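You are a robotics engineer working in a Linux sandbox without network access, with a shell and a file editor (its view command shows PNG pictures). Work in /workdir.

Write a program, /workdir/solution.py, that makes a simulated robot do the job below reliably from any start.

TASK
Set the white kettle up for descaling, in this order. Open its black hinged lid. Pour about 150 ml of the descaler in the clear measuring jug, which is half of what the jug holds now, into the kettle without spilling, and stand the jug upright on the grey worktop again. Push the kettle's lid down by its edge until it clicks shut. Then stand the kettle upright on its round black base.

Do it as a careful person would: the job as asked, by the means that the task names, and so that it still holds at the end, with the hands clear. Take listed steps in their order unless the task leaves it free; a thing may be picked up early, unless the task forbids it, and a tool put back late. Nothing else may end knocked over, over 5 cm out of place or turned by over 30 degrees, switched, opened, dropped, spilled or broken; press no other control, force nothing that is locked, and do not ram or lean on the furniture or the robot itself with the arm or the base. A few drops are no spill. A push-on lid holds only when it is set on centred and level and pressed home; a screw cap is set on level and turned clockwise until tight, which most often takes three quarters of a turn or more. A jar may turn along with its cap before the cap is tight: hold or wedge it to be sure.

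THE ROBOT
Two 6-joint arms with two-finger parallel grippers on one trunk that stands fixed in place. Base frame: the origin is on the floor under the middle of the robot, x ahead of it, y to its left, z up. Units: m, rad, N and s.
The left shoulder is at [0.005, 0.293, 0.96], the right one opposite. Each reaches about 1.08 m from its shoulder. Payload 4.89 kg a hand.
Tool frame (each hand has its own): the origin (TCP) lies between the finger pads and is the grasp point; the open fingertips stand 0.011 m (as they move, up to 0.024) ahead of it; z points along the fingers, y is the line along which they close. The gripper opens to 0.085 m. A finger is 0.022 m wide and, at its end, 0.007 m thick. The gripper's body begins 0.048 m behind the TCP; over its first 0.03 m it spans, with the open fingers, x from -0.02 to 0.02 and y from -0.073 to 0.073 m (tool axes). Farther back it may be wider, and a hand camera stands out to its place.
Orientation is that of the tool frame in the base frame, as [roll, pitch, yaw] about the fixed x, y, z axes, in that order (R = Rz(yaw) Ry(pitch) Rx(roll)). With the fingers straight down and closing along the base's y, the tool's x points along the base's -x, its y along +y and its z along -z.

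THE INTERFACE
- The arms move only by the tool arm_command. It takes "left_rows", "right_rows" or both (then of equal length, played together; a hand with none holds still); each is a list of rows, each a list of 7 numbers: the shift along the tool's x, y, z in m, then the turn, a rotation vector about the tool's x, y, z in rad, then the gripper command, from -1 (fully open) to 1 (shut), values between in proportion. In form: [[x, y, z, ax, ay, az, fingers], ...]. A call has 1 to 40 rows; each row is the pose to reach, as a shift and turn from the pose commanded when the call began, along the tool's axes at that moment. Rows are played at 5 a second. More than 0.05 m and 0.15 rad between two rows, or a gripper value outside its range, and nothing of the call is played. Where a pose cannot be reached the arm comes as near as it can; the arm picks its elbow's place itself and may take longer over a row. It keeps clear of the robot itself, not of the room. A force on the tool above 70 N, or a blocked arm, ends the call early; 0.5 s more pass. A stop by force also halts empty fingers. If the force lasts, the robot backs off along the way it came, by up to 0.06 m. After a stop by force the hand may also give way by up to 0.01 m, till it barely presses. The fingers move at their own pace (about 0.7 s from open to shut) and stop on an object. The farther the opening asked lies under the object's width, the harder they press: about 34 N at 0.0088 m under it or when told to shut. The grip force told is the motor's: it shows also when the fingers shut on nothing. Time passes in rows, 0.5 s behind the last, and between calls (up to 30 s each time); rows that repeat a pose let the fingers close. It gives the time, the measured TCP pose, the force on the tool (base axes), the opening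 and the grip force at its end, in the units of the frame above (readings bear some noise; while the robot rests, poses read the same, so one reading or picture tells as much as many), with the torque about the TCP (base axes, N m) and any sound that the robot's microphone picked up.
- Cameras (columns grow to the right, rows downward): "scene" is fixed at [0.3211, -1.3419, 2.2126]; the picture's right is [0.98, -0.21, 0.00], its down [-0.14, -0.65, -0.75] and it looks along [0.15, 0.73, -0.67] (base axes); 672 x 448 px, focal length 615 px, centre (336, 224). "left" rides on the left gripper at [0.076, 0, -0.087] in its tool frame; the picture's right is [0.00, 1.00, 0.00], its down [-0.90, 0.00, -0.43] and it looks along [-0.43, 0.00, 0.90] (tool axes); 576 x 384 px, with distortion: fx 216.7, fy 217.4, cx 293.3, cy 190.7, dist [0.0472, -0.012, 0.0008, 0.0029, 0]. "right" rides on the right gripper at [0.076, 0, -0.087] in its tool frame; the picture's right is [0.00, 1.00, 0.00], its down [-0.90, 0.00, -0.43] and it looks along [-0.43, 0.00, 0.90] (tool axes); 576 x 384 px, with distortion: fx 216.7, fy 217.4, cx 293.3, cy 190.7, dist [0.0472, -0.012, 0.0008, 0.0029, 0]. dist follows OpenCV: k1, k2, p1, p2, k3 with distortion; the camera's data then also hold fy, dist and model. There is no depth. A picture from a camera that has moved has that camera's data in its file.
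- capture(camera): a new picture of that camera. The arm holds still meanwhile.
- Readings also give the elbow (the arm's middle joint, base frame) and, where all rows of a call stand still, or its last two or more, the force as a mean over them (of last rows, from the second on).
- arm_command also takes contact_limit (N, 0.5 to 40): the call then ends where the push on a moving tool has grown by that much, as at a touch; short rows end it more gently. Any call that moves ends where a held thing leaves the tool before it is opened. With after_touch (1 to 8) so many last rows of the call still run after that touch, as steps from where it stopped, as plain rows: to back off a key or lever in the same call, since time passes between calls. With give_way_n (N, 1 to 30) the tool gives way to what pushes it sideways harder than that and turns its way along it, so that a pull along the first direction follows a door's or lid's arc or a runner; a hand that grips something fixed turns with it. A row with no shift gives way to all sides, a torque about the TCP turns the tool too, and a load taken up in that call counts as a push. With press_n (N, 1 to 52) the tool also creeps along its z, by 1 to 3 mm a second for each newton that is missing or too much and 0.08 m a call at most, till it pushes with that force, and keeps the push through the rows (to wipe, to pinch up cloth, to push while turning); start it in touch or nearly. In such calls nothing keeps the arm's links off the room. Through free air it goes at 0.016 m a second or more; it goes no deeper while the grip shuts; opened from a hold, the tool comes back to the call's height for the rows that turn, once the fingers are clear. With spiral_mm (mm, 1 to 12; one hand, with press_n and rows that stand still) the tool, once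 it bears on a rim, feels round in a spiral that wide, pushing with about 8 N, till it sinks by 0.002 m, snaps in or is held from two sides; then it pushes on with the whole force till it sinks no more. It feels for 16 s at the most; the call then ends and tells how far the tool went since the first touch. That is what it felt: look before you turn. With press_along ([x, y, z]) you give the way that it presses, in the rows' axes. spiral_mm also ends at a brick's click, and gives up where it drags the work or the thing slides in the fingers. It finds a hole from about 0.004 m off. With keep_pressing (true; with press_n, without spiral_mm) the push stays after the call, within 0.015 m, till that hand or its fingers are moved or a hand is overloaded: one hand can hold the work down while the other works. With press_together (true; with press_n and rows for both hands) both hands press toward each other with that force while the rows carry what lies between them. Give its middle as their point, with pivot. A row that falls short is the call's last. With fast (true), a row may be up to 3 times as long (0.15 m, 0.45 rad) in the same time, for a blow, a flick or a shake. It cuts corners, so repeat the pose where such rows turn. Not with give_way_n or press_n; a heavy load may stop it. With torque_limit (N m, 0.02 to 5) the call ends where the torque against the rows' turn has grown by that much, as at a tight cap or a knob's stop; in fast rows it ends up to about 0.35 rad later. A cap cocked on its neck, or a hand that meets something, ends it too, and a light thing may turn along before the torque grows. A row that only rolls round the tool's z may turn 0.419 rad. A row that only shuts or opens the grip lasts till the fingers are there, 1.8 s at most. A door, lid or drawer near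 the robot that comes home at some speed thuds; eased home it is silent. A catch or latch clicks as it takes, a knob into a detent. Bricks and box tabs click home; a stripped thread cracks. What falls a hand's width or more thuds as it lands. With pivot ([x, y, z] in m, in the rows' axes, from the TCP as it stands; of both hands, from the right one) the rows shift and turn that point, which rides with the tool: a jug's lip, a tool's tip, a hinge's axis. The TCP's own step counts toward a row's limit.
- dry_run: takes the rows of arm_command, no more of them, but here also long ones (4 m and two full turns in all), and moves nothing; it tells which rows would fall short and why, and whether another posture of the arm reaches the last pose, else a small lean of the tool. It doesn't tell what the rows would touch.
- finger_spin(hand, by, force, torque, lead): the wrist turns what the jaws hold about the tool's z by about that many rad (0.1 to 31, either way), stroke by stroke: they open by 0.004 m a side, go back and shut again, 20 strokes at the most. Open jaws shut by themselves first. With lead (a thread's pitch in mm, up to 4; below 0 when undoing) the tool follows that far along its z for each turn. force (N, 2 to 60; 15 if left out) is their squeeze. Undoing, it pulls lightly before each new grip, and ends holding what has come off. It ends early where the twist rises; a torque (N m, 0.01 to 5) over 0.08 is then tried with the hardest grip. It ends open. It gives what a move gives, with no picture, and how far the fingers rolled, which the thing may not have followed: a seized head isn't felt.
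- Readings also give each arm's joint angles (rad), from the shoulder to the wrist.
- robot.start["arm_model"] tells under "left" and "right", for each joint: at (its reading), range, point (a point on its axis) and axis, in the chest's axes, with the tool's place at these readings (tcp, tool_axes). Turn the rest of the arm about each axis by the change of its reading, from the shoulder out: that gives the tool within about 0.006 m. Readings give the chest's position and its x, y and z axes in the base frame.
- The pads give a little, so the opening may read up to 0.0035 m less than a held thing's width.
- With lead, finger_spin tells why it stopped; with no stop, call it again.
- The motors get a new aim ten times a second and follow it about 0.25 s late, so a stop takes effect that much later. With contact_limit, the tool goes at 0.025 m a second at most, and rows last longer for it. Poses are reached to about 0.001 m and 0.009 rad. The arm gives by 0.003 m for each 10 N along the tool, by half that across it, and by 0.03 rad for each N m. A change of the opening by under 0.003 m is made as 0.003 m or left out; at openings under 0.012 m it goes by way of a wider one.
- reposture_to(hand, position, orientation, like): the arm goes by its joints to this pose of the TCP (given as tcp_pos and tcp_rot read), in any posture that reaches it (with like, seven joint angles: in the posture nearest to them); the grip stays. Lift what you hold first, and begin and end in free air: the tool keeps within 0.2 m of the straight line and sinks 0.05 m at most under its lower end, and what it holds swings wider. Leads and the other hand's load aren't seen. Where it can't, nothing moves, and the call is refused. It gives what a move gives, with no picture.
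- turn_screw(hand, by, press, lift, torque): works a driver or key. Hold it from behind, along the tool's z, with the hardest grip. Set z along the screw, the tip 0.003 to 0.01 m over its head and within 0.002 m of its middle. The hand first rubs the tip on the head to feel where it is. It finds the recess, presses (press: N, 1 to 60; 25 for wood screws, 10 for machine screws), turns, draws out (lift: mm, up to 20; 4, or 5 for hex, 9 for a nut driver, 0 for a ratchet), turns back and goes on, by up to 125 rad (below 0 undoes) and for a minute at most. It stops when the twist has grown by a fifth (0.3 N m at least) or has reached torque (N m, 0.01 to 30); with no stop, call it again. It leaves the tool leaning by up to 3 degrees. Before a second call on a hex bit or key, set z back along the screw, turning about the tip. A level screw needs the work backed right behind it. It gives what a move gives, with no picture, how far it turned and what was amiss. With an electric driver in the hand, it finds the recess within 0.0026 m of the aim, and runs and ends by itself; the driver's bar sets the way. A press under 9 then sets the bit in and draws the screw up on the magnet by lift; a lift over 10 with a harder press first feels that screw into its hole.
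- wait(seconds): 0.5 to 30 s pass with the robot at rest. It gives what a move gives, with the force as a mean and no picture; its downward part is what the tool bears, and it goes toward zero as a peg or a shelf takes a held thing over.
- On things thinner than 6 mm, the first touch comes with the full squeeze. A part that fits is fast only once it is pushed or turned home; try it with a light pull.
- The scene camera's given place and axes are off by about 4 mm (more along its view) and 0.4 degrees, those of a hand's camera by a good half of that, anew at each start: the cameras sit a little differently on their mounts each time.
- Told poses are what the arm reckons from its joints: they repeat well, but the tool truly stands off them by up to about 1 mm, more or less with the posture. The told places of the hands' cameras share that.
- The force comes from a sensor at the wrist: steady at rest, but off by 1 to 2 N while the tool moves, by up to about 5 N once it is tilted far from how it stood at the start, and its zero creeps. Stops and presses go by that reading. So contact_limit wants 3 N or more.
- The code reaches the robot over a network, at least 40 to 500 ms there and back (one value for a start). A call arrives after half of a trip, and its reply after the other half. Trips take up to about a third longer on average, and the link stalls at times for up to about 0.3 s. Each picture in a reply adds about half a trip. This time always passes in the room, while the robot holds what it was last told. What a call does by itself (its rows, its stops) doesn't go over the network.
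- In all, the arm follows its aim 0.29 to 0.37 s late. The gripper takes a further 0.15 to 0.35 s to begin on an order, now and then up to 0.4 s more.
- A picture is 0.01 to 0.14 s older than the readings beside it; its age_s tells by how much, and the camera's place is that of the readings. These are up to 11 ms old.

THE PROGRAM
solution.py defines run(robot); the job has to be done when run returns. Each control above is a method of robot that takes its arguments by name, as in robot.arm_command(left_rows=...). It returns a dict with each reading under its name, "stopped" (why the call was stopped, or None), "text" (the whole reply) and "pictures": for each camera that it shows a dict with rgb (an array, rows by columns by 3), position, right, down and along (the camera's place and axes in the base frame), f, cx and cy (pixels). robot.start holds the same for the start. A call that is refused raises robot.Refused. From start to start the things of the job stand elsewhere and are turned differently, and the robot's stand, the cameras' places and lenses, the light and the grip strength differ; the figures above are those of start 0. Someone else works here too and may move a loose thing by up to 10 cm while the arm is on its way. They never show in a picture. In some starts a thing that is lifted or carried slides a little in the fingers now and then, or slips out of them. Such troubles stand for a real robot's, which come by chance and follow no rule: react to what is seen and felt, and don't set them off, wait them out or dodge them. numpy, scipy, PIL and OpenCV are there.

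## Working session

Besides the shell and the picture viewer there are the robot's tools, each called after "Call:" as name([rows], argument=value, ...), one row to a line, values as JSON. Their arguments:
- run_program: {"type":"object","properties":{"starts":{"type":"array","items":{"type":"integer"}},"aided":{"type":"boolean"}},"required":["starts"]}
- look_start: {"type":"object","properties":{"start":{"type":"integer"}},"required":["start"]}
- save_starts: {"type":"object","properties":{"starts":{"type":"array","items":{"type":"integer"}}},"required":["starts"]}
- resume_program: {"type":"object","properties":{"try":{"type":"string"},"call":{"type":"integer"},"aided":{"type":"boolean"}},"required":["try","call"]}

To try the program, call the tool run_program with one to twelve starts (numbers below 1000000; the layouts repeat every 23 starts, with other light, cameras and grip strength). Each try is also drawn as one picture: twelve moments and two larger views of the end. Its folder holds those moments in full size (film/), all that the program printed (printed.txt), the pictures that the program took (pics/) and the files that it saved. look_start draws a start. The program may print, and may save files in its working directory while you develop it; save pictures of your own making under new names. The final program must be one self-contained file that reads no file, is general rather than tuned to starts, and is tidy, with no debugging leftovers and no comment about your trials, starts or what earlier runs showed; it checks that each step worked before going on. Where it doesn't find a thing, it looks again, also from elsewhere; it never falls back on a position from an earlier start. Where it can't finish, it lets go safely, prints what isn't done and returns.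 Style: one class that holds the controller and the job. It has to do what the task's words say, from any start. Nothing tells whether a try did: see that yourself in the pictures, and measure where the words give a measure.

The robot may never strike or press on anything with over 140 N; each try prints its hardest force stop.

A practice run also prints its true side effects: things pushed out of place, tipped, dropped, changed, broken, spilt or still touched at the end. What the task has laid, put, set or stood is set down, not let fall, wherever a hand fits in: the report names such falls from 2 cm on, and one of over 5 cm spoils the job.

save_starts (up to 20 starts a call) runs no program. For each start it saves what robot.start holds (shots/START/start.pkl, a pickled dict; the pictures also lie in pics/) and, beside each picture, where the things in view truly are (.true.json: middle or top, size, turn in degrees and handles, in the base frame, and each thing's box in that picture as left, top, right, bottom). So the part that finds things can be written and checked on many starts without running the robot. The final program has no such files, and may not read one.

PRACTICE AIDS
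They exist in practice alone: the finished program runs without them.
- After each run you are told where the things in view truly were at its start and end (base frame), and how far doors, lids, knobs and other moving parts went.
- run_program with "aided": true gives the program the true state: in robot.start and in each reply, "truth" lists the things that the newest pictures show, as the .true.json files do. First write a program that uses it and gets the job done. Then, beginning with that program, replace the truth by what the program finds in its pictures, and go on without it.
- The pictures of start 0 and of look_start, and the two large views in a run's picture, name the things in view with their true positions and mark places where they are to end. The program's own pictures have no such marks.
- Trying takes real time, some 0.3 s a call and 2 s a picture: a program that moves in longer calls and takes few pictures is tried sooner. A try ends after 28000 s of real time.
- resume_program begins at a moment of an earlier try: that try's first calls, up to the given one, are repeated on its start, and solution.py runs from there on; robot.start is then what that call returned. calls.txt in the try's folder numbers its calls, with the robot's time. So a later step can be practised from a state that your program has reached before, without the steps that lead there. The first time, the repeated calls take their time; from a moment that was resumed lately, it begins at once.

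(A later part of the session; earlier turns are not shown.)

```bash
cd /workdir; cat src/e_vision*
```

```text
    # ---- Seeing: a thing is found by laying its outline on the edges in the pictures ----

    def snap(self, hand):
        """A view: a hand camera's picture with its edges, in which what lies behind the other arm is not free."""
        view = self.prepare(self.note(self.robot.capture(camera=hand))["pictures"][hand], self.gap(hand))
        return self.screen({**view, "camera": view["camera"] @ self.mount[hand]}, OTHER[hand])

    def screen(self, view, hand):
        """Shortens the view's free depths to the balls that cover an arm."""
        _, centres, radii = self.arm_balls(hand, self.joints(hand)[None], self.gap(hand))
        centres = moved(inv(view["camera"]), centres[0])
        for u, v, depth, radius in zip(*self.pixels(view, centres), centres[:, 2], radii):
            if depth > 0.1:
                disc = cv2.circle(np.zeros(view["free"].shape, np.uint8), (int(u), int(v)), int(view["f"] * radius / depth), 1, -1)
                view["free"][disc > 0] = np.minimum(view["free"][disc > 0], depth)
        return view

    def find_mount(self, hand, picture):
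        """How a camera sits off its told place, going by the open fingers in its picture."""
        view, tool = self.prepare(picture, FULL_GAP), self.tool(hand)
        view["free"][3:-3, 3:-3] = 1
        seen = self.fit([view], "gripper", FINGERS, tool, CAMERA, (3, 2.5, 3.5, 0.15, 0.15, 0.15), 800)
        return inv(view["camera"]) @ tool @ inv(seen) @ view["camera"]

    @staticmethod
    def edges(image, noise):
        """Maps of edge strength (up to about 200) for 24 directions, measured against the noise and the strongest edge nearby."""
        u, v = np.meshgrid(*[np.arange(-10, 11)] * 2)
        slopes = []
        for angle in np.arange(12) * 15 * DEG:
            across, along = u * np.cos(angle) + v * np.sin(angle), v * np.cos(angle) - u * np.sin(angle)
            kernel = across * np.exp(-across ** 2 / 2 - along ** 2 / 32)
            slopes.append(cv2.filter2D(image, -1, kernel / np.sum(kernel * across)))
        slopes = np.array(slopes + [-slope for slope in slopes])
        shares = slopes / np.hypot(cv2.GaussianBlur(cv2.dilate(slopes.max(0), np.ones((3, 3))), (0, 0), 1), noise)
        return (200 * np.clip(shares, 0, 1.1) ** 2).astype(np.uint8)

    def prepare(self, picture, gap):
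        """Adds the picture's edges, sharp and widened, and a map of the depths to which the sight is free."""
        grey = picture["rgb"].astype(np.float32) @ np.float32([0.5, 0.3, 0.2])
        sharp = self.edges(grey, 0.8 + 0.02 * cv2.GaussianBlur(grey, (0, 0), 3))
        wide = np.array([cv2.GaussianBlur(cv2.dilate(layer, np.ones((5, 5))), (0, 0), 1.2) for layer in sharp])
        rows, columns = np.indices(grey.shape)
        aside = np.abs(columns - picture["cx"]) - 950 * gap
        free = 9.0 * (rows < np.interp(aside, [-12, -10, 28, 60, 220], [325, 205, 205, 250, 325]))
        free[:3] = free[:, :3] = free[:, -3:] = 0
        camera = pose(picture["position"], np.transpose([picture[axis] for axis in ("right", "down", "along")]))
        return {**picture, "camera": camera, "free": free, "sharp": sharp, "wide": wide}

    @staticmethod
    def pixels(view, points):
        """Columns and rows of points given in the camera's frame."""
        k1, k2, p1, p2, _ = view["dist"]
        x, y = (points[..., k] / np.maximum(points[..., 2], 1e-3) for k in (0, 1))
        square = np.minimum(x * x + y * y, 3)
        gain = 1 + square * (k1 + k2 * square)
        return (view["cx"] + view["f"] * (x * gain + 2 * p1 * x * y + p2 * (square + 2 * x * x)),
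                view["cy"] + view["fy"] * (y * gain + 2 * p2 * x * y + p1 * (square + 2 * y * y)))

    def trace(self, view, name, outline, places):
        """Where an outline's edges fall in a view for each of the poses: column, row, direction (0 to 24) and weight."""
        middle, tangent, outward, normal = np.split(outline[:, :12], 4, axis=1)
        wide, thick, side, _, facing, taper, weight = outline[:, 12:].T
        seen_from = inv(view["camera"]) @ places
        eyes = inv(seen_from)[:, :3, 3]
        a, b, c = (eyes @ axis.T - dot(middle, axis) for axis in (outward / wide[:, None], normal / thick[:, None], tangent))
        size = np.hypot(a, b)
        cosine = (1 + taper * c) / size
        side = np.where(side == 0, -np.sign(b), side)
        sine = side * np.sqrt(np.maximum(1 - cosine ** 2, 0))
        offsets = (((a * cosine - b * sine) * wide / size)[..., None] * outward
                   + ((b * cosine + a * sine) * thick / size)[..., None] * normal)
        points = moved(seen_from, middle + offsets)
        u, v = self.pixels(view, points)
        u2, v2 = self.pixels(view, moved(seen_from, middle + offsets + 0.001 * (tangent + taper[:, None] * offsets)))
        inside = (points[..., 2] > 0.02) & (np.abs(cosine) < 0.98) & ((facing == 0) | (a > 0))
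        inside &= points[..., 2] < map_coordinates(view["free"], [v, u], order=0)
        kettle = places if name == "kettle" else self.where("kettle")
        if kettle is not None:
            local = inv(kettle) @ places
            inside &= ~self.behind_kettle(moved(local, eyes[:, None]), moved(local, middle + offsets))
        length = np.minimum(np.hypot(u2 - u, v2 - v) * points[..., 2] / (0.001 * view["f"]), 1)
        direction = np.arctan2(side * (u - u2), side * (v2 - v)) / (15 * DEG) % 24
        return u, v, direction, weight * inside * length

    def match(self, views, name, outline, places, layer):
        """For each of the poses, the summed strength of the edges under the outline, and how much of it shows."""
        strength = shown = 0
        for view in views:
            u, v, direction, weight = self.trace(view, name, outline, places)
            seen = weight > 0
            either = seen & (outline[:, 15] == 0)
            edges = np.zeros((2, *u.shape))
            for k, which in enumerate((seen, either)):
                at = [direction[which] + 12 * k, v[which], u[which]]
                edges[k, which] = map_coordinates(view[layer], at, float, order=1, mode="grid-wrap") / 200
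            strength, shown = strength + dot(edges.max(0), weight), shown + weight.sum(1)
        return strength, shown

    def evidence(self, views, name, outline, places, layer):
        """The strength beyond what chance gives."""
        strength, shown = self.match(views, name, outline, places, layer)
        return strength - CHANCE[layer] * shown

    def fit(self, views, name, outline, place, pivot, spread, first=300):
        """The pose near place, shifted and turned about the pivot by about spread, at which the outline lies best."""
        def poses(steps):
            result = np.tile(np.eye(4), (len(steps), 1, 1))
            result[:, :3, :3] = Rotation.from_rotvec(steps[:, 3:] * spread[3:] * DEG).as_matrix()
            result[:, :3, 3] = steps[:, :3] * spread[:3] / 1000 + pivot - result[:, :3, :3] @ pivot
            return place @ result

        random, mean, scatter, spread = np.random.default_rng(0), np.zeros(6), np.eye(6), np.array(spread, float)
        for count, layer in [(first, "wide")] + [(100, "wide")] * 4 + [(100, "sharp")] * 10:
            steps = random.multivariate_normal(mean, scatter, count)
            scores = self.evidence(views, name, outline, poses(steps), layer) - 0.3 * dot(steps, steps)
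            better = steps[np.argsort(-scores)[:16]]
            shares = unit(np.arange(16.0, 0, -1) ** 0.75) ** 2
            scatter = 0.35 * scatter + 0.65 * (better - mean).T * shares @ (better - mean)
            mean = shares @ better
        return poses(mean[None])[0]

    def outline(self, name):
        if name == "kettle":
            return np.vstack([ROUND_PARTS[name], RIMS[name][(RIMS[name][:, 0] < -0.04) | (self.lid > 0)], HANDLES[name], LID[self.lid]])
        return ROUND_PARTS[name] if name == "base" else np.vstack([ROUND_PARTS[name], RIMS[name], HANDLES[name]])

    def likeness(self, views, name, outline, place):
        """The mean strength of the edges under an outline, and how much of it shows."""
        strength, shown = self.match(views, name, outline, place[None], "sharp")
        return strength[0] / max(shown[0], 1), shown[0]

    def found(self, views, name, outline, place, least):
        likeness, shown = self.likeness(views, name, outline, place)
        return likeness * min(shown / least, 1) > FOUND[name]

    def peaks(self, views, name, outline, xs, ys, count):
        """The spots on the worktop at which the outline lies best."""
        spots = np.tile(standing(0, 0, 0), (len(xs), len(ys), 1, 1))
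        spots[..., 0, 3], spots[..., 1, 3] = xs[:, None], ys
        scores = np.array([self.evidence(views, name, outline, row, "wide") for row in spots])
        tops = scores == maximum_filter(scores, 5)
        return spots[tops][np.argsort(-scores[tops])[:count]]

    def find_corner(self, views):
        """Finds the worktop's near right corner."""
        edges = np.vstack(WORKTOP_EDGES)
        spot = self.peaks(views, "worktop", edges, np.arange(0.25, 0.52, 0.007), np.arange(-0.5, -0.14, 0.007), 1)[0]
        spot = self.fit(views, "worktop", edges, spot, 0.2 * (X + Y), (4, 4, 1, 0.1, 0.1, 0.3), 100)
        if all(self.found(views, "worktop", edge, spot, 20) for edge in WORKTOP_EDGES):
            self.corner = tuple(spot[:2, 3])
        return self.corner

    def search(self, name, views):
        """Looks for a thing all over the worktop, and for the kettle on its base too."""
        xs, ys = (start + np.arange(0.02, 0.62, 0.008) for start in self.corner)
        rough = np.vstack([ROUND_PARTS[name], RIMS[name][RIMS[name][:, 0] > -0.04]]) if name in RIMS else ROUND_PARTS[name]
        spots = list(self.peaks(views, name, rough[::2], xs, ys, 6))
        if name == "kettle" and "base" in self.place:
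            spots.append(pose(BASE_SEAT * Z) @ self.place["base"])
        options = []
        for lid in LID if name == "kettle" else [self.lid]:
            with self.supposing(lid=lid):
                outline, guesses = self.outline(name), np.array(spots)[:, None] @ TURNS
                scores = np.array([self.evidence(views, name, outline, guess, "wide") for guess in guesses])
                for k in np.argsort(-scores.max(1))[:3]:
                    guess = guesses[k, scores[k].argmax()]
                    place = self.fit(views, name, outline, guess, 0.1 * Z, self.freedom(name, guess), 150)
                    if self.found(views, name, outline, place, 60):
                        options.append((self.evidence(views, name, outline, place[None], "sharp")[0], place))
        if options:
            self.place[name] = self.settled(self.best(options)[1])
        return bool(options)

    def overlaps(self, name, place):
        """Whether the kettle at this place overlaps its base, or the base at this place the kettle."""
        other = self.where({"kettle": "base", "base": "kettle"}.get(name))
        return other is not None and apart(place, other)[0] < 0.165

    def freedom(self, name, place):
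        """How far a standing thing may be off the given pose; the kettle may lean on its base, or push it."""
        return OVERLAP_SPREAD[name] if self.overlaps(name, place) else STANDING_SPREAD

    @staticmethod
    def settled(place):
        """The upright pose on the worktop, or on the base, that is meant by this one, unless it clearly leans."""
        middle = moved(place, 0.1 * Z[None])[0]
        height = BASE_SEAT * (place[2, 3] > WORKTOP_Z + BASE_SEAT / 2)
        return place if tilt_of(place) > 2 * DEG else standing(*middle[:2], yaw_of(place), height)

    def refit(self, name, views):
        """Looks for a thing, standing or held, near where it should be, and tells whether it is there."""
        hand = next((hand for hand, (held, _) in self.load.items() if held == name), None)
        outline, places = self.outline(name), [self.where(name)]
        pivot, spread = (inv(self.load[hand][1])[:3, 3], HELD_SPREAD[name]) if hand else (0.1 * Z, self.freedom(name, places[0]))
        for scale, tries in (0.35, 100), (1, 1000), (0.8, 300):
            places.append(self.fit(views, name, outline, places[-1], pivot, scale * np.array(spread), tries))
        place = places[self.evidence(views, name, outline, np.array(places), "sharp").argmax()]
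        if name == "jug" and not hand:
            spin = TURNS[self.evidence(views, name, outline, place @ TURNS, "wide").argmax()]
            if abs(yaw_of(spin)) > 15 * DEG:
                place = self.fit(views, name, outline, place @ spin, pivot, spread)
        likeness, shown = self.likeness(views, name, outline, place)
        if likeness < STILL_THERE[name] + 1 / np.sqrt(max(shown, 1)):
            return False
        if hand:
            self.load[hand] = name, inv(self.aim[hand]) @ place
        else:
            self.place[name] = self.settled(place)
        return True

    def confirm(self, name, views, least=0):
        """It is trouble if a thing isn't where it should be, unless less than least of its outline would show there."""
        if self.likeness(views, name, self.outline(name), self.where(name))[1] >= least and not self.refit(name, views):
            if name not in [held for held, _ in self.load.values()]:
                self.search(name, views)
            raise Trouble(f"the {name} isn't where it was")

    def check_lid(self, views):
        """Sees whether the lid stands open; in doubt it is as it was."""
        with self.supposing(lid=LID_OPEN):
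            likeness, shown = self.likeness(views, "kettle", LID[LID_OPEN], self.where("kettle"))
        if shown > 18:
            self.lid = LID_OPEN * (likeness > (0.17 if self.lid else 0.26))

    def level_evidence(self, view, jug):
        """How well the edge of the liquid's darker, greener surface shows in a view of the jug, for each of the AMOUNTS."""
        up, levels = jug[2, :3], np.linspace(-0.05, 0.1, 76)
        outward = loop(1, 0, 60)
        red, green, _ = cv2.split(np.log(view["rgb"].astype(np.float32) + 15))
        views = [view, {**view, "sharp": self.edges(cv2.GaussianBlur(100 * (red - green), (0, 0), 0.8), 0.5)}]
        scores = []
        for level in np.interp(AMOUNTS, [self.volume(tilt_of(jug), level) + 1e-3 * level for level in levels], levels):
            heights = (level * up[2] - JUG_INSIDE * outward @ up) / (up[2] + JUG_FLARE * outward @ up)
            edge = outward * (JUG_INSIDE + JUG_FLARE * heights[:, None]) + np.outer(heights, Z)
            outline = stroke(edge, up, dark=True, weight=heights[1:] > JUG_FLOOR + 0.004)
            scores.append(self.evidence(views, "jug", outline, jug[None], "sharp")[0])
        return np.array(scores)
```

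```bash
cd /workdir; cat src/f_job*; grep -n "back = max" -A3 src/b_arm.py
```

```text
    # ---- Looking ----

    def survey(self):
        """Looks over the worktop from one place after another until everything not in a hand is found."""
        hands = [hand for hand in HANDS if hand not in self.load]
        names = [name for name in ("base", "kettle", "jug") if name not in [held for held, _ in self.load.values()]]
        views = []
        for count, (x, y, bearing) in enumerate([(0.52, -0.1, -140), (0.5, 0.14, 140), (0.7, -0.08, -110),
                                                 (0.6, 0.05, 100), (0.5, -0.05, 180), (0.62, 0.1, -160)], 1):
            hand = hands[0] if bearing < 0 else hands[-1]
            try:
                views.append(self.look([hand], np.array([x, y, 1.0]), (bearing + np.array([0, 30, -30, 60, -60])) * DEG,
                                       (65, 78) if count < 3 else (52, 65, 78), (0.42, 0.47)))
            except Trouble as trouble:
                print("Skipping a view:", trouble)
            if len(views) >= 3 and (self.corner or self.find_corner(views)) and all(self.search(name, views) for name in names):
                return self.check_lid(views)
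        raise Trouble("not everything is to be seen")

    def inspect(self, name):
        """Looks at a standing thing from above and aside, best with the nearer hand, and confirms its place."""
        place = self.place[name]
        hands = sorted(HANDS, key=lambda hand: apart(self.aim[hand], place)[0])
        bearings = yaw_of(place) + np.array([110, -110, 80, -80, 140, -140, 180, 40, -40]) * DEG
        height, elevations, distances = {"kettle": (0.17, (58, 72), (0.27, 0.33)), "jug": (0.06, (55, 70), (0.27, 0.33))}[name]
        target, sights = place[:3, 3] + height * Z, moved(place, ring(0.055, 0.05, 6)) if name == "jug" else ()
        views = [self.look(hands, target, bearings, elevations, distances, sights)]
        self.confirm(name, views)
        if name == "kettle":
            self.check_lid(views)

    def watch(self, hand, tools, target, bearings, elevations, sights):
        """Brings the free hand's camera to bear on the target, if there is room clear of where the working hand will go."""
        self.reserved = {hand: self.inverse(hand, np.asarray(tools))}
        choices = self.viewpoints([OTHER[hand]], target, bearings, elevations, (0.32, 0.4, 0.48, 0.56), sights)
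        self.reserved = {}
        self.go_to_view(choices)

    # ---- Handling ----

    def reach_for(self, hand, name, way, gap):
        """Goes to the first pose of way(), confirms the thing's place from there, and feels along the rest."""
        self.park(OTHER[hand])
        self.travel(hand, way()[0], gap)
        self.confirm(name, [self.snap(hand)])
        self.travel(hand, way()[0], gap)
        if self.follow(hand, way(), 0.016, touch=6):
            raise Trouble(f"the hand met something on its way to the {name}")

    def take(self, hand, name, grip, gap, widths):
        """Grips a standing thing; the opening must then lie within widths."""
        self.reach_for(hand, name, lambda: [self.place[name] @ grip @ BACK, self.place[name] @ grip], gap)
        self.jaws(hand, 0)
        if not widths[0] < self.gap(hand) < widths[1]:
            raise Trouble(f"the grip on the {name} isn't right")

    def let_go(self, hand, gap):
        """Opens the fingers and draws the hand back along them."""
        self.jaws(hand, gap)
        self.load.pop(hand, None)
        if self.follow(hand, [self.aim[hand] @ BACK], 0.016, touch=6):
            raise Trouble("the hand caught on something as it drew back")

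    def carry(self, hand, places, step=0.025, angle=0.1, touch=None):
        """Moves the held thing through these poses of its own."""
        return self.follow(hand, np.asarray(places) @ inv(self.load[hand][1]), step, angle, touch)

    def set_down(self, hand, place):
        """Lowers the held thing on to the place till it is borne, and lets go."""
        name = self.load[hand][0]
        self.carry(hand, [pose(np.clip(self.where(name)[2, 3] - place[2, 3], 0, 0.025) * Z) @ place], 0.015)
        if not self.carry(hand, [pose(-0.025 * Z) @ place], 0.004, touch=8 if name == "kettle" else 4):
            raise Trouble(f"the {name} isn't borne by anything")
        self.place[name] = place
        self.let_go(hand, min(self.gap(hand) + (0.014 if name == "kettle" else 0.02), 0.07))

    def make_easy(self, *steps):
        """Slides or turns the kettle where the steps, given as (plan, lid angle), are awkward as it stands."""
        _, path = self.plan_shift(steps)
        if path is not None:
            hand, grip = self.need(self.plan_sliding(path), "slide the kettle")
            self.take(hand, "kettle", grip, 0.05, (0.012, 0.034))
            self.follow(hand, self.place["kettle"] @ inv(path[0]) @ path @ grip, 0.008, 0.06)
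            self.place["kettle"] = self.aim[hand] @ inv(grip)
            self.let_go(hand, 0.05)
            self.inspect("kettle")

    def put_jug_back(self, hand):
        """Stands the held jug where it stood, or else as near to there as there is room."""
        self.upright(hand)
        plan = self.plan_return(hand)
        if plan[0] < 0.5:
            self.park(OTHER[hand])
            plan = self.plan_return(hand)
        path, goal = self.need(plan, "put the jug back")
        for leg in path[:9], path[9:]:
            self.carry(hand, leg)
            self.refit("jug", [self.snap(hand)])
        self.set_down(hand, goal)

    def recover(self):
        """Sets down whatever is held, and frees the hands."""
        for hand in HANDS:
            if hand in self.load and self.gap(hand) < 0.012:
                del self.load[hand]
        for hand, (name, _) in list(self.load.items()):
            if name == "jug":
                self.put_jug_back(hand)
            else:
                now, home = self.where("kettle"), self.place["kettle"]
                self.park(OTHER[hand])
                self.carry(hand, [standing(*place[:2, 3], yaw_of(place), KETTLE_LIFT) for place in (now, home)], 0.02, 0.08)
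                self.set_down(hand, home)
        for hand in HANDS:
            if self.clearance(hand, self.joints(hand)[None], gap=FULL_GAP, alone=True)[0] < 0.015:
                self.let_go(hand, min(max(self.gap(hand) + 0.022, 0.05), 0.07))

    # ---- Pouring ----

    @staticmethod
    def volume(tilt, level):
        """Millilitres in the jug at a tilt, where the liquid's surface crosses the jug's axis at this level."""
        heights = np.linspace(JUG_FLOOR, JUG_LIP[2], 284)
        radii = JUG_INSIDE + JUG_FLARE * heights
        cut = np.clip((level - heights) / (radii * np.tan(max(tilt, 0.01))), -1, 1)
        return 1e6 * np.trapezoid(radii ** 2 * (np.arccos(-cut) + cut * np.sqrt(1 - cut ** 2)), heights)

    def kept(self, tilt):
        """Millilitres that the jug keeps at a tilt, while the rest runs out."""
        return self.volume(tilt, JUG_LIP[2] - JUG_WEIR * np.tan(tilt))

    def tip(self, hand, side, tilt):
        now = tilt_of(self.where("jug"))
        tilts = np.linspace(now, tilt, 2 + int(abs(tilt - now) / 0.08))[1:]
        self.carry(hand, [self.pouring(side, angle) for angle in tilts], 0.03, 0.13)

    def upright(self, hand):
        """Tips the held jug back and away from the kettle."""
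        if tilt_of(self.where("jug")) > 15 * DEG:
            self.tip(hand, yaw_of(self.where("jug")), 0.0)

    def check_hold(self, hand):
        """Sees how the jug sits in the hand, averaging out small changes; a long slide is trouble. Gives the view."""
        view, before = self.snap(hand), self.load[hand][1]
        self.confirm("jug", [view])
        if apart(before, self.load[hand][1])[0] < 0.006:
            self.load[hand] = "jug", halfway(before, self.load[hand][1])
        if inv(self.load[hand][1])[2, 3] > JUG_GRIP[2] + 0.012:
            raise Trouble("the jug is sliding out of the fingers")
        return view

    def check_kettle(self, hand):
        """Sees with the free hand that the kettle still stands where it did, with its lid open."""
        views = [self.snap(OTHER[hand])]
        self.confirm("kettle", views, 18)
        self.check_lid(views)
        if not self.lid:
            raise Trouble("the lid fell shut")

    def gauge(self, hand, side, expected, doubt):
        """Millilitres in the held jug, read off the edge of its surface at tilts too small to pour."""
        scores = -((AMOUNTS - expected) / doubt) ** 2
        for count, tilt in enumerate((44, 41, 38, 35), 1):
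            self.tip(hand, side, tilt * DEG)
            self.pause(0.5)
            scores += self.level_evidence(self.check_hold(hand), self.where("jug"))
            amount = AMOUNTS[scores.argmax()]
            if count > 1 and scores.max() > scores[np.abs(AMOUNTS - amount) > 16].max() + 6:
                break
        return amount

    def meter(self, hand, side):
        """Pours a little less than the measure, reads what is left, and tops up.

        The measure lies between the 150 ml and the half fill asked for, where they differ.
        """
        self.left = self.gauge(hand, side, self.left, 120)
        self.full = self.full or self.left
        goal, error, tilts = self.full - np.sqrt(MEASURE * self.full / 2), 0.0, np.linspace(76, 30, 47) * DEG
        for spare in (10, 0, 0, 0):
            if self.left < goal + 9:
                return
            self.check_kettle(hand)
            tilt = np.interp(goal + spare - error, [self.kept(tilt) for tilt in tilts], tilts)
            for seconds in 2, 4:
                self.tip(hand, side, tilt)
                self.pause(seconds)
                self.check_hold(hand)
            expected = self.kept(tilt_of(self.where("jug")))
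            self.left = self.gauge(hand, side, min(expected + error, self.left), 30)
            error += 0.7 * (self.left - expected - error)
        if self.left > goal + 15:
            raise Trouble("too little runs out of the jug")

    # ---- The job ----

    def open_lid(self):
        if self.lid:
            return
        self.make_easy((self.plan_opening, 0), (self.plan_shutting, LID_OPEN), (self.plan_pouring, LID_OPEN), (self.plan_carrying, 0))
        hand, grip = self.need(self.plan_opening(), "open the lid")
        self.take(hand, "kettle", grip, 0.05, (0.014, 0.032))
        self.follow(hand, self.knob_poses(grip)[1], 0.02, 0.08)
        self.lid = LID_OPEN
        self.let_go(hand, 0.05)
        self.inspect("kettle")
        if not self.lid:
            raise Trouble("the lid didn't stay open")

    def pour(self):
        if not self.poured:
            self.open_lid()
            self.inspect("jug")
            self.make_easy((self.plan_pouring, LID_OPEN))
            hand, grip = self.need(self.plan_pouring(), "pour")
            self.take(hand, "jug", grip, 0.07, (0.04, 0.058))
            self.load[hand] = "jug", inv(grip)
            self.check_hold(hand)
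            kettle, start = self.place["kettle"], JUG_LIFT @ self.place["jug"]
            side = self.need(self.plan_pouring_side(hand, grip, start), "pour")
            path = self.need(self.plan_jug_carry(hand, grip, start, self.pouring(side, 0)), "carry the jug")

            sweep = np.array([self.place["jug"], *path[::2], *[self.pouring(side, tilt * DEG) for tilt in (20, 40, 60, 74)]])
            bearings = side + np.array([90, -90, 120, -120, 60, -60, 150, -150, 180]) * DEG
            self.watch(hand, sweep @ grip, kettle[:3, 3] + 0.17 * Z, bearings, (35, 48, 22, 60), moved(kettle, ring(0.06, 0.2, 8)))
            for leg in [pose(0.025 * Z) @ self.place["jug"]], path[:9], path[9:]:
                self.check_kettle(hand)
                self.carry(hand, leg)
                self.check_hold(hand)
            self.meter(hand, side)
            self.poured = True
            self.put_jug_back(hand)
        self.inspect("jug")
        print(f"Poured {self.full - self.left:.0f} ml of {self.full:.0f} ml.")

    def shut_lid(self):
        if not self.lid:
            return
        self.make_easy((self.plan_shutting, LID_OPEN))
        hand, flip, lean = self.need(self.plan_shutting(), "shut the lid")
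        self.reach_for(hand, "kettle", lambda: self.push_poses(flip, lean)[0][:-1], 0.04)
        _, arc, press = self.push_poses(flip, lean)
        self.heard = ""
        self.follow(hand, arc, 0.012)
        pressed = self.follow(hand, press, touch=8)
        self.lid = 0.0
        self.follow(hand, [pose(0.08 * Z) @ self.aim[hand]])
        self.inspect("kettle")
        if self.lid or not (pressed or "click" in self.heard):
            raise Trouble("the lid didn't shut")

    def follow_kettle(self, hand):
        """Confirms the kettle in both hands' pictures, and tells whether the base shows there too."""
        views = [self.snap(side) for side in (OTHER[hand], hand)]
        self.confirm("kettle", views)
        if self.overlaps("kettle", self.where("kettle")):
            return self.refit("base", views)
        self.confirm("base", views, 18)
        return True

    def seated(self):
        offset = self.place["kettle"][:2, 3] - self.place["base"][:2, 3]
        return np.linalg.norm(offset) < 0.01 and tilt_of(self.place["kettle"]) < 4.5 * DEG

    def seat_kettle(self):
        self.shut_lid()
        if self.seated():
            return
        self.make_easy((self.plan_carrying, 0))
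        hand, grip = self.need(self.plan_carrying(), "carry the kettle")
        self.take(hand, "kettle", grip, 0.052, (0.022, 0.046))
        self.load[hand] = "kettle", inv(grip)
        start, base = self.place["kettle"], self.place["base"]
        way = self.need(self.plan_kettle_way(hand, grip, start), "carry the kettle")
        stops = self.kettle_stops(start, *way)
        sights = moved(base, np.vstack([ring(0.088, 0.02, 8), ring(0.06, 0.12, 3), ring(0.06, 0.24, 3)]))
        bearings = -SIDE[hand] * np.array([110, 90, 130, 150, 170, 190, 70]) * DEG
        sweep = [*(through(stops, 0.07, 0.4) @ grip), stops[-1] @ grip @ BACK]
        self.watch(hand, sweep, base[:3, 3] + [-0.05, 0, 0.11], bearings, (32, 45, 58), sights)
        self.carry(hand, stops[:1], 0.008)
        touches = 0
        for count in range(12):
            self.follow_kettle(hand)
            leg = self.kettle_stops(start, *way)[min(count, len(stops) - 1):count + 2]
            distance, twist = apart(self.where("kettle"), leg[-1])
            touches += self.carry(hand, leg, *((0.01, 0.05, 12) if count else (0.02, 0.08)))
            if touches > 2:
                raise Trouble("the kettle met something on its way")
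            if len(leg) == 1 and distance < 0.005 and twist < 3 * DEG:
                break
        self.set_down(hand, standing(*leg[-1][:2, 3], yaw_of(leg[-1]), BASE_SEAT))
        if not (self.follow_kettle(hand) and self.seated()):
            raise Trouble("the kettle isn't seen to sit on its base")

    def insist(self, step):
        """Tries a step, and after any trouble frees the hands, looks afresh and tries again."""
        for attempt in range(5):
            try:
                if attempt:
                    self.recover()
                if attempt or not self.place:
                    self.survey()
                step()
                return True
            except (Trouble, self.robot.Refused) as trouble:
                print(f"Trouble at {self.readings['time']:.0f} s: {trouble}.")
        return False

    def run(self):
        steps = [("opening the lid", self.open_lid), ("pouring the descaler", self.pour),
                 ("shutting the lid", self.shut_lid), ("standing the kettle on its base", self.seat_kettle)]
        while steps and self.insist(steps[0][1]):
            steps.pop(0)
        for action in [self.recover] * bool(steps) + [lambda: self.park("right"), lambda: self.park("left")]:
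            with contextlib.suppress(Trouble, self.robot.Refused):
                action()
        print("Not done: " + ", ".join(name for name, _ in steps) + "." if steps else "Done.")


def run(robot):
    KettleJob(robot).run()
113:        back = max(x + WORKTOP_DEPTH, self.place["base"][0, 3] + 0.108 if "base" in self.place else 0)
114-        boxes = [(back, -2, 0, 2, 2, 3), (back - 0.21, -2, 1.42, 2, y + 0.064, 3), (back - 0.2, -2, 0, 2, y - 0.066, 1.1),
115-                 (back - 0.28, y + 0.754, 0, 2, 2, 1.25), (-1, -0.15, 0, 0.1, 0.15, 1.0), (-1, -0.05, 0, 0, 0.05, 1.4)]
116-        boxes = np.array(boxes + [(0.22, -2, 0, 2, 2, WORKTOP_Z)] * worktop)
```

```bash
cd /workdir; cat dev/aid.py; cat dev/kev.sh; cat dev/mk.sh; cat dev/x4.py; ls runs | tail -20
```

```text
import pickle,time
def kabsch(A,B):
    A=np.array(A,float);B=np.array(B,float);a,b=A.mean(0),B.mean(0);U,_,V=np.linalg.svd((B-b).T@(A-a));R=U@np.diag([1,1,np.linalg.det(U@V)])@V;return pose(b-R@a,R)
def true_pose(t,name):
    if name=='base':
        b=t['kettle base'];p=b.get('top') or b['centre'];return standing(p[0],p[1],0)
    if name=='jug':
        j=t['measuring jug'];c=np.array(j['centre']);y=j['yaw']*DEG
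        if j['tilt']==0 and j['foot_top_z'][0]<0.912:
            p=c-0.0145*heading(y);return standing(p[0],p[1],y)
        d=unit(np.array(j['handles'][0])-c);side=unit(np.cross(Z,d));R=np.stack([d,side,np.cross(d,side)],1)@turn(Y,np.arctan2(0.0075,0.081))[:3,:3]
        return pose(c-R@[0.0145,0,0.0725],R)
    k=t['kettle'];l=t['kettle lid'];y=k['yaw']*DEG
    if k['tilt']==0 and k['foot_top_z'][0]<0.912:
        p=np.array(k['centre'])-0.0285*heading(y);return standing(p[0],p[1],y)
    A=[(0.0285,0,0.098),(0.1225,0,0.113),HINGE,HINGE+0.1*Y];B=[k['centre'],k['handles'][0],l['pivot'],np.array(l['pivot'])+0.1*unit(np.array(l['axis']))]
    if abs(l['now'])<1: A.append((-0.016,0,0.222));B.append(l['handles'][0])
    return kabsch(A,B)
class Dev(KettleJob):
    """the real program, recording pictures and, where given, the truth"""
    def __init__(s,robot):
        s.truth={};s.log=[];s.ev=[];s.tag='';super().__init__(robot);s.note(robot.start)
    def note(s,r):
        for t in r.get('truth') or []: s.truth[t['name']]=t
        return super().note(r)
    def say(s,*a): s.ev.append('%5.0f '%s.readings['time']+' '.join(map(str,a)))
    def record(s,cam,pic):
        pic={**pic,'rgb':cv2.imencode('.png',pic['rgb'])[1]}
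        s.log.append(dict(tag=s.tag,cam=cam,pic=pic,truth=dict(s.truth),fresh=[t['name'] for t in s.readings.get('truth') or []],readings={k:v for k,v in s.readings.items() if k not in('pictures','truth','arm_model','text')},
            place=dict(s.place),load=dict(s.load),lid=s.lid,corner=s.corner,aim=dict(s.aim)))
    def snap(s,cam):
        import sys;s.tag='/'.join(sys._getframe(k).f_code.co_name for k in(3,2,1))
        v=super().snap(cam);s.record(cam,s.readings['pictures'][cam]);v['n']=len(s.log)-1;return v
    def likeness(s,views,name,outline,place):
        r=super().likeness(views,name,outline,place);s.last=place,*r;return r
    def tell(s,what,name,views,before):
        F,q,sh=s.last;f=lambda D:'[%d %d %d|%.1f %.1f %.1f]'%(*np.round(D[:3,3]*1000),*Rotation.from_matrix(D[:3,:3]).as_rotvec()/DEG)
        held=[h for h in s.load if s.load[h][0]==name];out=[what,s.tag[:-5],views[-1]['n'],name+'*'*len(held),'q%.2f/%.0f'%(q,sh)]
        if before is not None: out+=['mv',f(inv(before)@F)]
        with contextlib.suppress(KeyError): out+=['err',f(inv(true_pose(s.truth,name))@F)]
        s.say(*out,*['gap%.1f/%.0f'%(s.gap(h)*1000,s.readings[h+'_gripper_force']) for h in held])
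    def search(s,name,views):
        ok=super().search(name,views)
        if ok: s.likeness(views,name,s.outline(name),s.place[name])
        s.tell('search' if ok else 'MISS',name,views,None);return ok
    def refit(s,name,views):
        before=s.where(name);ok=super().refit(name,views);s.tell('fit' if ok else 'NOFIT',name,views,before);return ok
    def check_lid(s,views):
        super().check_lid(views);s.say('lid %d q%.2f/%.0f'%(s.lid>0,*s.last[1:]),s.truth.get('kettle lid',{}).get('now',''))
    def follow(s,hand,poses,*a,**k):
        before=s.aim[hand]
        try: r=super().follow(hand,poses,*a,**k)
        except Trouble as t:
            s.say('FOLLOW',t,hand,'from',s.inverse(hand,before[None]).round(2),'to',s.inverse(hand,np.array(poses[-1:])).round(2),'at',np.round(s.readings[hand+'_joint angles'],2),'other',np.round(s.joints(OTHER[hand]),2),repr(s.readings['text'][:300]),'\n',s.inverse(hand,np.array(poses)).round(2)[::max(1,len(poses)//10)]);raise
        if r: import sys;s.say('touch',sys._getframe(1).f_code.co_name,sys._getframe(2).f_code.co_name,'short %.1f'%(apart(poses[-1],s.tool(hand))[0]*1000),s.force(hand))
        return r
    def recover(s):
        s.say('RECOVER');super().recover()
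    def level_evidence(s,view,jug):
        e=super().level_evidence(view,jug);k=e.argmax();s.say('level tilt %.1f'%(tilt_of(jug)/DEG),AMOUNTS[k],'%.1f/%.1f'%(e[k],e[np.abs(AMOUNTS-AMOUNTS[k])>16].max()));return e
    def gauge(s,hand,side,expected,doubt):
        r=super().gauge(hand,side,expected,doubt);s.say('GAUGE expected %.0f read %.0f'%(expected,r));return r
    def tip(s,hand,side,tilt):
        if tilt>50*DEG: s.say('tip %.1f'%(tilt/DEG))
        super().tip(hand,side,tilt)
    def save(s):
        pickle.dump(s.log,open('log.pkl','wb'));open('events.txt','w').write('\n'.join(s.ev)+'\n')
class Mocked(KettleJob):
    def __init__(s,robot):
        s.truth={t['name']:t for t in robot.start['truth']};super().__init__(robot);s.inside=300
    def find_mount(s,*a): pass
    def snap(s,cam): return None
    def match(s,*a): return [0],[0]
    def find_corner(s,views):
        w=s.truth['sink unit worktop']['top'];s.corner=(w[0]-0.311,w[1]-0.29);return True
    def search(s,name,views):
        if name not in s.place: s.place[name]=true_pose(s.truth,name)
        return True
    def confirm(s,*a,**k): pass
    def refit(s,*a): return True
    def check_lid(s,*a): pass
    def level_evidence(s,view,jug): return -np.abs(AMOUNTS-s.inside)
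    def tip(s,hand,side,tilt):
        super().tip(hand,side,tilt)
        if tilt>50*DEG: s.inside=min(s.inside,s.volume(tilt,JUG_LIP[2]-JUG_WEIR*np.tan(tilt)))
    def watch(s,hand,*a):
        super().watch(hand,*a);print('W' if apart(s.aim[OTHER[hand]],s.rest_pose(OTHER[hand]))[0]>0.001 else 'blind',end=' ')
    def make_easy(s,*steps):
        a=s.place['kettle'];super().make_easy(*steps)
        if a is not s.place['kettle']: print('slide%d'%len(steps),end=' ')
def dump_jug(s):
    """practice only: empties the jug on the worktop, so that the report tells what was left in it"""
    jug=s.place['jug'];R=[]
    def arc(x,y,a): return [standing(x,y,a)@pose([0,0,0.25])@turn(Y,-t)@pose(-JUG_LIP) for t in np.linspace(0,95*DEG,14)]
    for hand,f in itertools.product(HANDS,(1,-1)):
        grip=frame(JUG_GRIP,-Z-0.06*X,f*Y);e=s.ease(hand,through([jug@grip,JUG_LIFT@jug@grip]),gap=0.07,near='jug')
        if e>=0: R+=[(min(e,s.ease(hand,through(np.array([JUG_LIFT@jug]+arc(*p,a))@grip),gap=0.05,load=('jug',inv(grip)))),(hand,grip,arc(*p,a))) for a in np.arange(0,360,20)*DEG for p in[(0.5,0),(0.5,-0.1),(0.55,0.05)]]
    hand,grip,P=s.need(s.best(R),'dump')
    s.take(hand,'jug',grip,0.07,(0.04,0.058));s.load[hand]='jug',inv(grip);s.carry(hand,[JUG_LIFT@jug]);s.carry(hand,P);s.pause(10)
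def run(robot):
    if type(robot).__name__=='Mock': return Mocked(robot).run()
    s=Dev(robot)
    for c,p in robot.start['pictures'].items(): s.tag='start';s.record(c,p)
    try:
        s.run()
        if DUMP: dump_jug(s)
    finally: s.save()
DUMP=False
_route=KettleJob.route
def _timed(s,hand,goal):
    t=time.time();r=_route(s,hand,goal);t=time.time()-t
    if r is None or t>1: print('route%s%.1f'%('X' if r is None else '',t),end=' ')
    return r
Mocked.route=_timed
#!/bin/bash
# kettle-carry events and anything amiss
for r in "$@"; do echo "== $r"; grep "kettle\*\|follow_kettle.* kettle \|set_down\|RECOVER\|NOFIT\|MISS\|GAUGE" /workdir/runs/$r/events.txt | sed 's/fit seat_kettle.follow_kettle//' | cut -c1-130; done
#!/bin/bash
# build solution.py from the parts and the named dev files
cd /workdir; cat src/*.py > solution.py; for f in "$@"; do cat dev/$f.py >> solution.py; done; python3 -c "import ast;ast.parse(open('solution.py').read())"
def run(robot):
    s=Dev(robot)
    for c,p in robot.start['pictures'].items(): s.tag='start';s.record(c,p)
    try:
        s.insist(s.seat_kettle);s.recover();s.survey()
        t=s.truth['kettle base'];K=true_pose(s.truth,'kettle');print('base',t.get('top') or t['centre'],t['yaw']+90*('top' in t),'kettle',K[:3,3].round(3),'tilt %.1f'%(tilt_of(K)/DEG),'cord',s.truth['kettle base cord']['centre'])
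    finally: s.save()
041_start48
041_start49
041_start50
041_start51
041_start52
041_start53
041_start55
041_start57
041_start60
041_start61
042_start47
043_start69
043_start70
043_start74
043_start77
043_start81
043_start88
044_start0
045_start59
045_start62
```

```bash
cd /workdir; cat dev/mock.py dev/mc.py; cat dev/mockall.sh
```

```text
"""kinematic stand-in for the robot, to catch logic errors and planning gaps offline"""
import sys,json,pickle,time,numpy as np
ns={'__name__':'sol'};exec(compile(open(__import__('os').environ.get('SOL','/workdir/solution.py')).read(),'solution.py','exec'),ns);globals().update({k:v for k,v in ns.items() if not k.startswith('__')})
class Mock:
    Refused=ValueError
    def __init__(m,s):
        m.start=pickle.load(open(f'/workdir/shots/{s}/start.pkl','rb'));m.T={}
        for c in['left','right','scene']:
            for t in json.load(open(f'/workdir/shots/{s}/pics/000_{c}.true.json'))['things']: m.T[t['name']]={**m.T.get(t['name'],{}),**t}
        m.start['truth']=list(m.T.values());m.r={k:v for k,v in m.start.items() if k!='pictures'}
        m.P={h:pose(m.r[h+'_tcp_pos'],Rotation.from_euler('xyz',m.r[h+'_tcp_rot']).as_matrix()) for h in HANDS};m.n=0
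    def reply(m,dt,**kw):
        m.n+=1;m.r['time']+=dt
        for h in HANDS:
            m.r[h+'_tcp_pos']=m.P[h][:3,3].tolist();m.r[h+'_tcp_rot']=Rotation.from_matrix(m.P[h][:3,:3]).as_euler('xyz').tolist()
            m.r[h+'_joint angles']=np.insert(KettleJob.inverse(h,m.P[h][None])[0],2,0).tolist();m.r[h+'_mean force']=[0,0,0]
        return {**m.r,**kw}
    def arm_command(m,contact_limit=None,**kw):
        for h in HANDS:
            rows=np.array(kw.get(h+'_rows',[]))
            if len(rows):
                Ts=[m.P[h]]+[m.P[h]@pose(r[:3],Rotation.from_rotvec(r[3:6]).as_matrix()) for r in rows];assert len(rows)<=40
                for a,b in zip(Ts,Ts[1:]): d,t=apart(a,b);assert d<=0.05 and t<=0.15,(d,t)
                n=len(rows);g=(1-rows[-1,6])/2*0.0853;was=m.r[h+'_finger_gap']
                m.r[h+'_finger_gap']=g if g>0 else {50:0.0235,70:0.049,52:0.035}.get(round(was*1000),was)
                if contact_limit in(4,8): m.P[h]=Ts[int(n*0.4)];return m.reply(2,stopped='as much as was asked')
                m.P[h]=Ts[-1]
        return m.reply(0.2*n+0.9)
    def wait(m,seconds): return m.reply(seconds)
    def capture(m,camera): return m.reply(0.2,pictures={camera:m.start['pictures'][camera]})
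if __name__=='__main__':
    for s in map(int,sys.argv[1:]):
        print(s,end=': ');m=Mock(s);t=time.time();ns['run'](m);print('  sim %.0f calls %d cpu %.1f'%(m.r['time'],m.n,time.time()-t))
"""random layouts through the mock: mc.py first count [push]"""
import sys,io,contextlib;sys.path.insert(0,'/workdir/dev')
from mock import *
import mock
def layouts():
    R=[]
    for s in range(23):
        m=Mock(s);w=m.T['sink unit worktop']['top'];c=np.array([w[0]-0.311,w[1]-0.29])
        R.append(np.r_[c,*[true_pose(m.T,n)[:2,3]-c for n in('kettle','jug','base')]])
    return np.array(R)
def sample(seed,R,push):
    g=np.random.default_rng(seed)
    while 1:
        c=np.array([g.choice(R[:,0]),g.choice(R[:,1])]);p=g.uniform(R[:,2:].min(0)-0.01,R[:,2:].max(0)+0.01).reshape(3,2);y=g.uniform(-np.pi,np.pi,3)
        if push: p[g.integers(3)]+=heading(g.uniform(0,6.28))[:2]*g.uniform(0.03,0.1)
        P={n:standing(*(c+q),a) for n,q,a in zip(('kettle','jug','base'),p,y)}
        J=KettleJob.__new__(KettleJob);J.place=P;J.lid=0
        ok=all(J.column_distance(moved(P[a],J.hull(a)),J.columns(b)).min()>0.012 for a,b in(('kettle','jug'),('kettle','base'),('jug','base'),('jug','kettle')))
        ok&=p[0,0]>0.07 and p[1,0]>0.05 and p[0,1]>0.07 and p[2,1]>0.08 and p[2,0]<0.515 and p[1,1]<0.52 and np.hypot(*(p[1]-[0.385,0.486]))>0.13 and np.hypot(*(p[2]-[0.385,0.486]))>0.16
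        if ok: return tuple(c),P
class Random(Mocked):
    def find_corner(s,views): s.corner=s.robot.layout[0];return True
    def search(s,name,views):
        s.place.setdefault(name,s.robot.layout[1][name]);return True
if __name__=='__main__':
    R=layouts()
    if len(sys.argv)<2: print(R.min(0).round(3),R.max(0).round(3));sys.exit()
    push=len(sys.argv)>3
    for seed in range(int(sys.argv[1]),int(sys.argv[1])+int(sys.argv[2])):
        m=Mock(seed%23);m.layout=sample(seed,R,push);t=time.time();o=io.StringIO()
        with contextlib.redirect_stdout(o): Random(m).run()
        o=o.getvalue().replace('\n',' ').replace('Poured 150 ml of 300 ml.','P')
        print(seed,o,'cpu %.0f'%(time.time()-t),*['%s(%.3f %.3f %.0f)'%(n[0],*(P[:2,3]-m.layout[0]),yaw_of(P)/DEG) for n,P in m.layout[1].items()],np.round(m.layout[0],2),flush=True)
#!/bin/bash
cd /tmp && (python3 /workdir/dev/mock.py $(seq ${1:-0} $((${1:-0}+11))) > /tmp/m1.txt 2>&1 & python3 /workdir/dev/mock.py $(seq $((${1:-0}+12)) ${2:-22}) > /tmp/m2.txt 2>&1; wait); cat /tmp/m1.txt /tmp/m2.txt | tr '\n' ' ' | sed 's/cpu [0-9.]* /&\n/g; s/Poured 150 ml of 300 ml./P/g'
```

```bash
cd /workdir; ls runs/045_start59 runs/045_start59/film; cat runs/045_start59/printed.txt; grep -n "kettle\*\|follow_kettle\|set_down\|RECOVER\|NOFIT\|MISS\|FOLLOW\|touch" runs/045_start59/events.txt | cut -c1-190 | tail -60
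```

```text
runs/045_start59:
calls.txt
events.txt
film
film.png
log.pkl
pics
printed.txt
solution.py

runs/045_start59/film:
00_0s.png
01_21s.png
02_68s.png
03_109s.png
04_131s.png
05_165s.png
06_198s.png
07_246s.png
08_290s.png
09_343s.png
10_427s.png
11_483s.png
Trouble at 58 s: the hand met something on its way to the kettle.
Poured 146 ml of 294 ml.
Trouble at 448 s: the right arm didn't get there: it fell short.
Trouble at 464 s: the hand caught on something as it drew back.
Trouble at 467 s: the hand caught on something as it drew back.
Trouble at 470 s: the hand caught on something as it drew back.
Trouble at 476 s: the hand caught on something as it drew back.
Not done: standing the kettle on its base.
6:   58 touch reach_for take short 14.1 [ 0.  -0.1 -0.1]
7:   58 RECOVER
62:  303 touch carry set_down short 21.8 [ 0.5 -0.2 -2.4]
65:  335 touch shut_lid insist short 9.4 [0.  0.5 1.7]
72:  390 fit seat_kettle/follow_kettle 46 kettle* q0.54/128 mv [0 3 1|1.4 0.6 1.1] err [1 3 -2|1.1 -0.8 -1.3] gap37.1/30
73:  390 fit seat_kettle/follow_kettle 46 base q0.73/80 mv [-1 0 -2|-0.2 -0.1 -1.1] err [1 1 -2|-0.2 0.1 -109.0]
74:  396 fit seat_kettle/follow_kettle 48 kettle* q0.34/149 mv [24 8 -28|-1.0 -10.0 -4.4] err [3 5 -3|3.2 -1.4 1.0] gap45.2/30
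75:  396 fit seat_kettle/follow_kettle 48 base q0.53/66 mv [0 0 -2|-0.1 -0.1 -0.2] err [1 0 -2|-0.1 -0.0 -109.2]
76:  404 fit seat_kettle/follow_kettle 50 kettle* q0.44/128 mv [-3 -11 3|-3.7 0.7 0.7] err [1 -4 -1|-0.1 -0.7 0.6] gap45.2/30
77:  404 fit seat_kettle/follow_kettle 50 base q0.40/43 mv [-2 1 -1|0.0 -0.0 0.5] err [1 1 -1|-0.0 -0.0 -108.6]
78:  411 fit seat_kettle/follow_kettle 52 kettle* q0.46/126 mv [1 -27 1|-4.4 0.2 8.3] err [1 5 -2|1.4 -0.8 -2.3] gap45.2/30
79:  411 fit seat_kettle/follow_kettle 52 base q0.48/33 mv [-11 18 0|0.0 -0.0 -1.0] err [0 2 0|-0.0 -0.0 -109.7]
80:  415 fit seat_kettle/follow_kettle 54 kettle* q0.48/121 mv [-4 -33 9|-4.4 4.1 12.1] err [-1 -3 -1|-0.0 -0.2 0.5] gap42.8/29
81:  415 fit seat_kettle/follow_kettle 54 base q0.55/28 mv [-14 -5 0|0.0 0.0 -3.9] err [1 2 0|0.0 0.0 -113.6]
82:  420 fit seat_kettle/follow_kettle 56 kettle* q0.46/121 mv [-2 -6 1|-1.3 0.4 1.4] err [-1 -3 0|-0.0 -0.4 0.3] gap42.5/29
83:  420 fit seat_kettle/follow_kettle 56 base q0.53/28 mv [-13 -6 0|0.0 -0.0 -0.2] err [1 1 0|-0.0 -0.0 -113.8]
84:  424 fit seat_kettle/follow_kettle 58 kettle* q0.47/122 mv [3 -4 -2|-1.1 -0.7 0.1] err [-1 -4 0|-0.6 -0.4 0.2] gap42.5/30
85:  424 fit seat_kettle/follow_kettle 58 base q0.49/28 mv [-4 -2 0|0.0 0.0 -1.8] err [0 3 0|0.0 -0.0 -115.6]
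86:  427 fit seat_kettle/follow_kettle 60 kettle* q0.48/123 mv [4 -4 -3|-0.2 -0.6 1.0] err [0 -4 -1|-0.6 -0.4 0.5] gap42.5/30
87:  427 fit seat_kettle/follow_kettle 60 base q0.48/28 mv [0 0 0|-0.0 -0.0 -0.8] err [0 2 0|-0.0 0.0 -116.4]
88:  430 fit seat_kettle/follow_kettle 62 kettle* q0.48/123 mv [3 -4 -2|-0.2 -0.7 1.0] err [0 -4 0|-0.6 -0.4 0.3] gap42.8/30
89:  430 fit seat_kettle/follow_kettle 62 base q0.48/28 mv [0 0 0|-0.0 -0.0 0.2] err [0 2 0|-0.0 0.0 -116.1]
90:  434 fit seat_kettle/follow_kettle 64 kettle* q0.48/123 mv [1 -5 -2|-0.1 -0.5 1.3] err [-1 -4 0|-0.8 -0.2 0.4] gap42.8/30
91:  434 fit seat_kettle/follow_kettle 64 base q0.46/28 mv [0 0 0|-0.0 0.0 0.1] err [0 2 0|-0.0 0.0 -116.1]
92:  437 fit seat_kettle/follow_kettle 66 kettle* q0.48/122 mv [0 -6 0|-0.3 -0.3 1.2] err [-1 -3 0|-0.2 -0.3 0.1] gap42.8/30
93:  437 fit seat_kettle/follow_kettle 66 base q0.45/28 mv [0 0 0|-0.0 0.0 0.2] err [0 2 0|0.0 0.0 -115.9]
94:  440 fit seat_kettle/follow_kettle 68 kettle* q0.48/122 mv [0 -5 0|-0.0 -0.4 1.4] err [0 -3 0|-0.4 -0.5 0.2] gap42.8/30
95:  440 fit seat_kettle/follow_kettle 68 base q0.46/28 mv [0 0 0|-0.0 0.0 0.2] err [0 2 0|0.0 0.0 -115.6]
96:  446 touch carry set_down short 38.2 [  0.   -0.8 -10.4]
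97:  448 FOLLOW the right arm didn't get there: it fell short right from [[0.29 0.95 1.24 3.67 2.11 0.66]] to [[0.29 0.95 1.24 3.67 2.11 0.66]] at [0.25 0.88 0.   1.39 3.73 1.94 0.61] other 
99:  448 RECOVER
100:  459 touch carry set_down short 48.6 [-0.1 -0.2  1.6]
101:  464 touch let_go set_down short 18.7 [ 1.5 -0.7  0.1]
102:  464 RECOVER
103:  467 touch let_go recover short 51.8 [ 1.3 -1.2 -0.7]
104:  467 RECOVER
105:  470 touch let_go recover short 53.5 [ 3.3  1.4 -1.7]
106:  470 RECOVER
107:  476 touch let_go recover short 20.0 [ 4.   1.6 -3.1]
108:  476 RECOVER
```

```bash
cd /workdir; cat dev/show.py; python3 dev/show.py 045_start59 45,47,49,51,53,55,59,67 "" 4 0.8; sed -n 97,98p runs/045_start59/events.txt | cut -c1-900
```

```text
import sys;sys.path.insert(0,'/workdir/dev')
from sol import *
L=load(sys.argv[1]);ims=[]
idx=[int(i) for i in sys.argv[2].split(',')];names=sys.argv[3].split(',') if len(sys.argv)>3 and sys.argv[3] else []
for i in idx:
    l=L[i];v=view_of(l);J.place={};J.load={};items=[]
    for n in names:
        with contextlib.suppress(KeyError): items.append((n,J.outline(n,LID_OPEN*(l['truth']['kettle lid']['now']>40)),true_pose(l['truth'],n)))
    ims.append(overlay(v,items,2) if names else v['rgb'])
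mont(ims,int(sys.argv[4]) if len(sys.argv)>4 else 3,'/workdir/dev/o.png',float(sys.argv[5]) if len(sys.argv)>5 else (0.55 if names else 1.1),['%d %s'%(i,L[i]['tag']) for i in idx])
  448 FOLLOW the right arm didn't get there: it fell short right from [[0.29 0.95 1.24 3.67 2.11 0.66]] to [[0.29 0.95 1.24 3.67 2.11 0.66]] at [0.25 0.88 0.   1.39 3.73 1.94 0.61] other [-0.04  0.64  0.67  1.27  0.78 -1.62] 'time: 448.2\nleft_tcp_pos: [0.7988, 0.1437, 1.2249]\nleft_tcp_rot: [-3.14, 0.787, 1.572]\nleft_contact_force: [0.4, -0.9, 0.2]\nleft_mean force: [0.16, -1.09, 0.35]\nleft_moment: [0.14, 0.1, -0.05]\nleft_finger_gap: 0.0853\nleft_gripper_force: 0.0\nleft_joint angles: [-0.04, 0.644, 0.0, 0.67, 1.274, 0.784, ' 
 [[0.29 0.95 1.24 3.67 2.11 0.66]]
```

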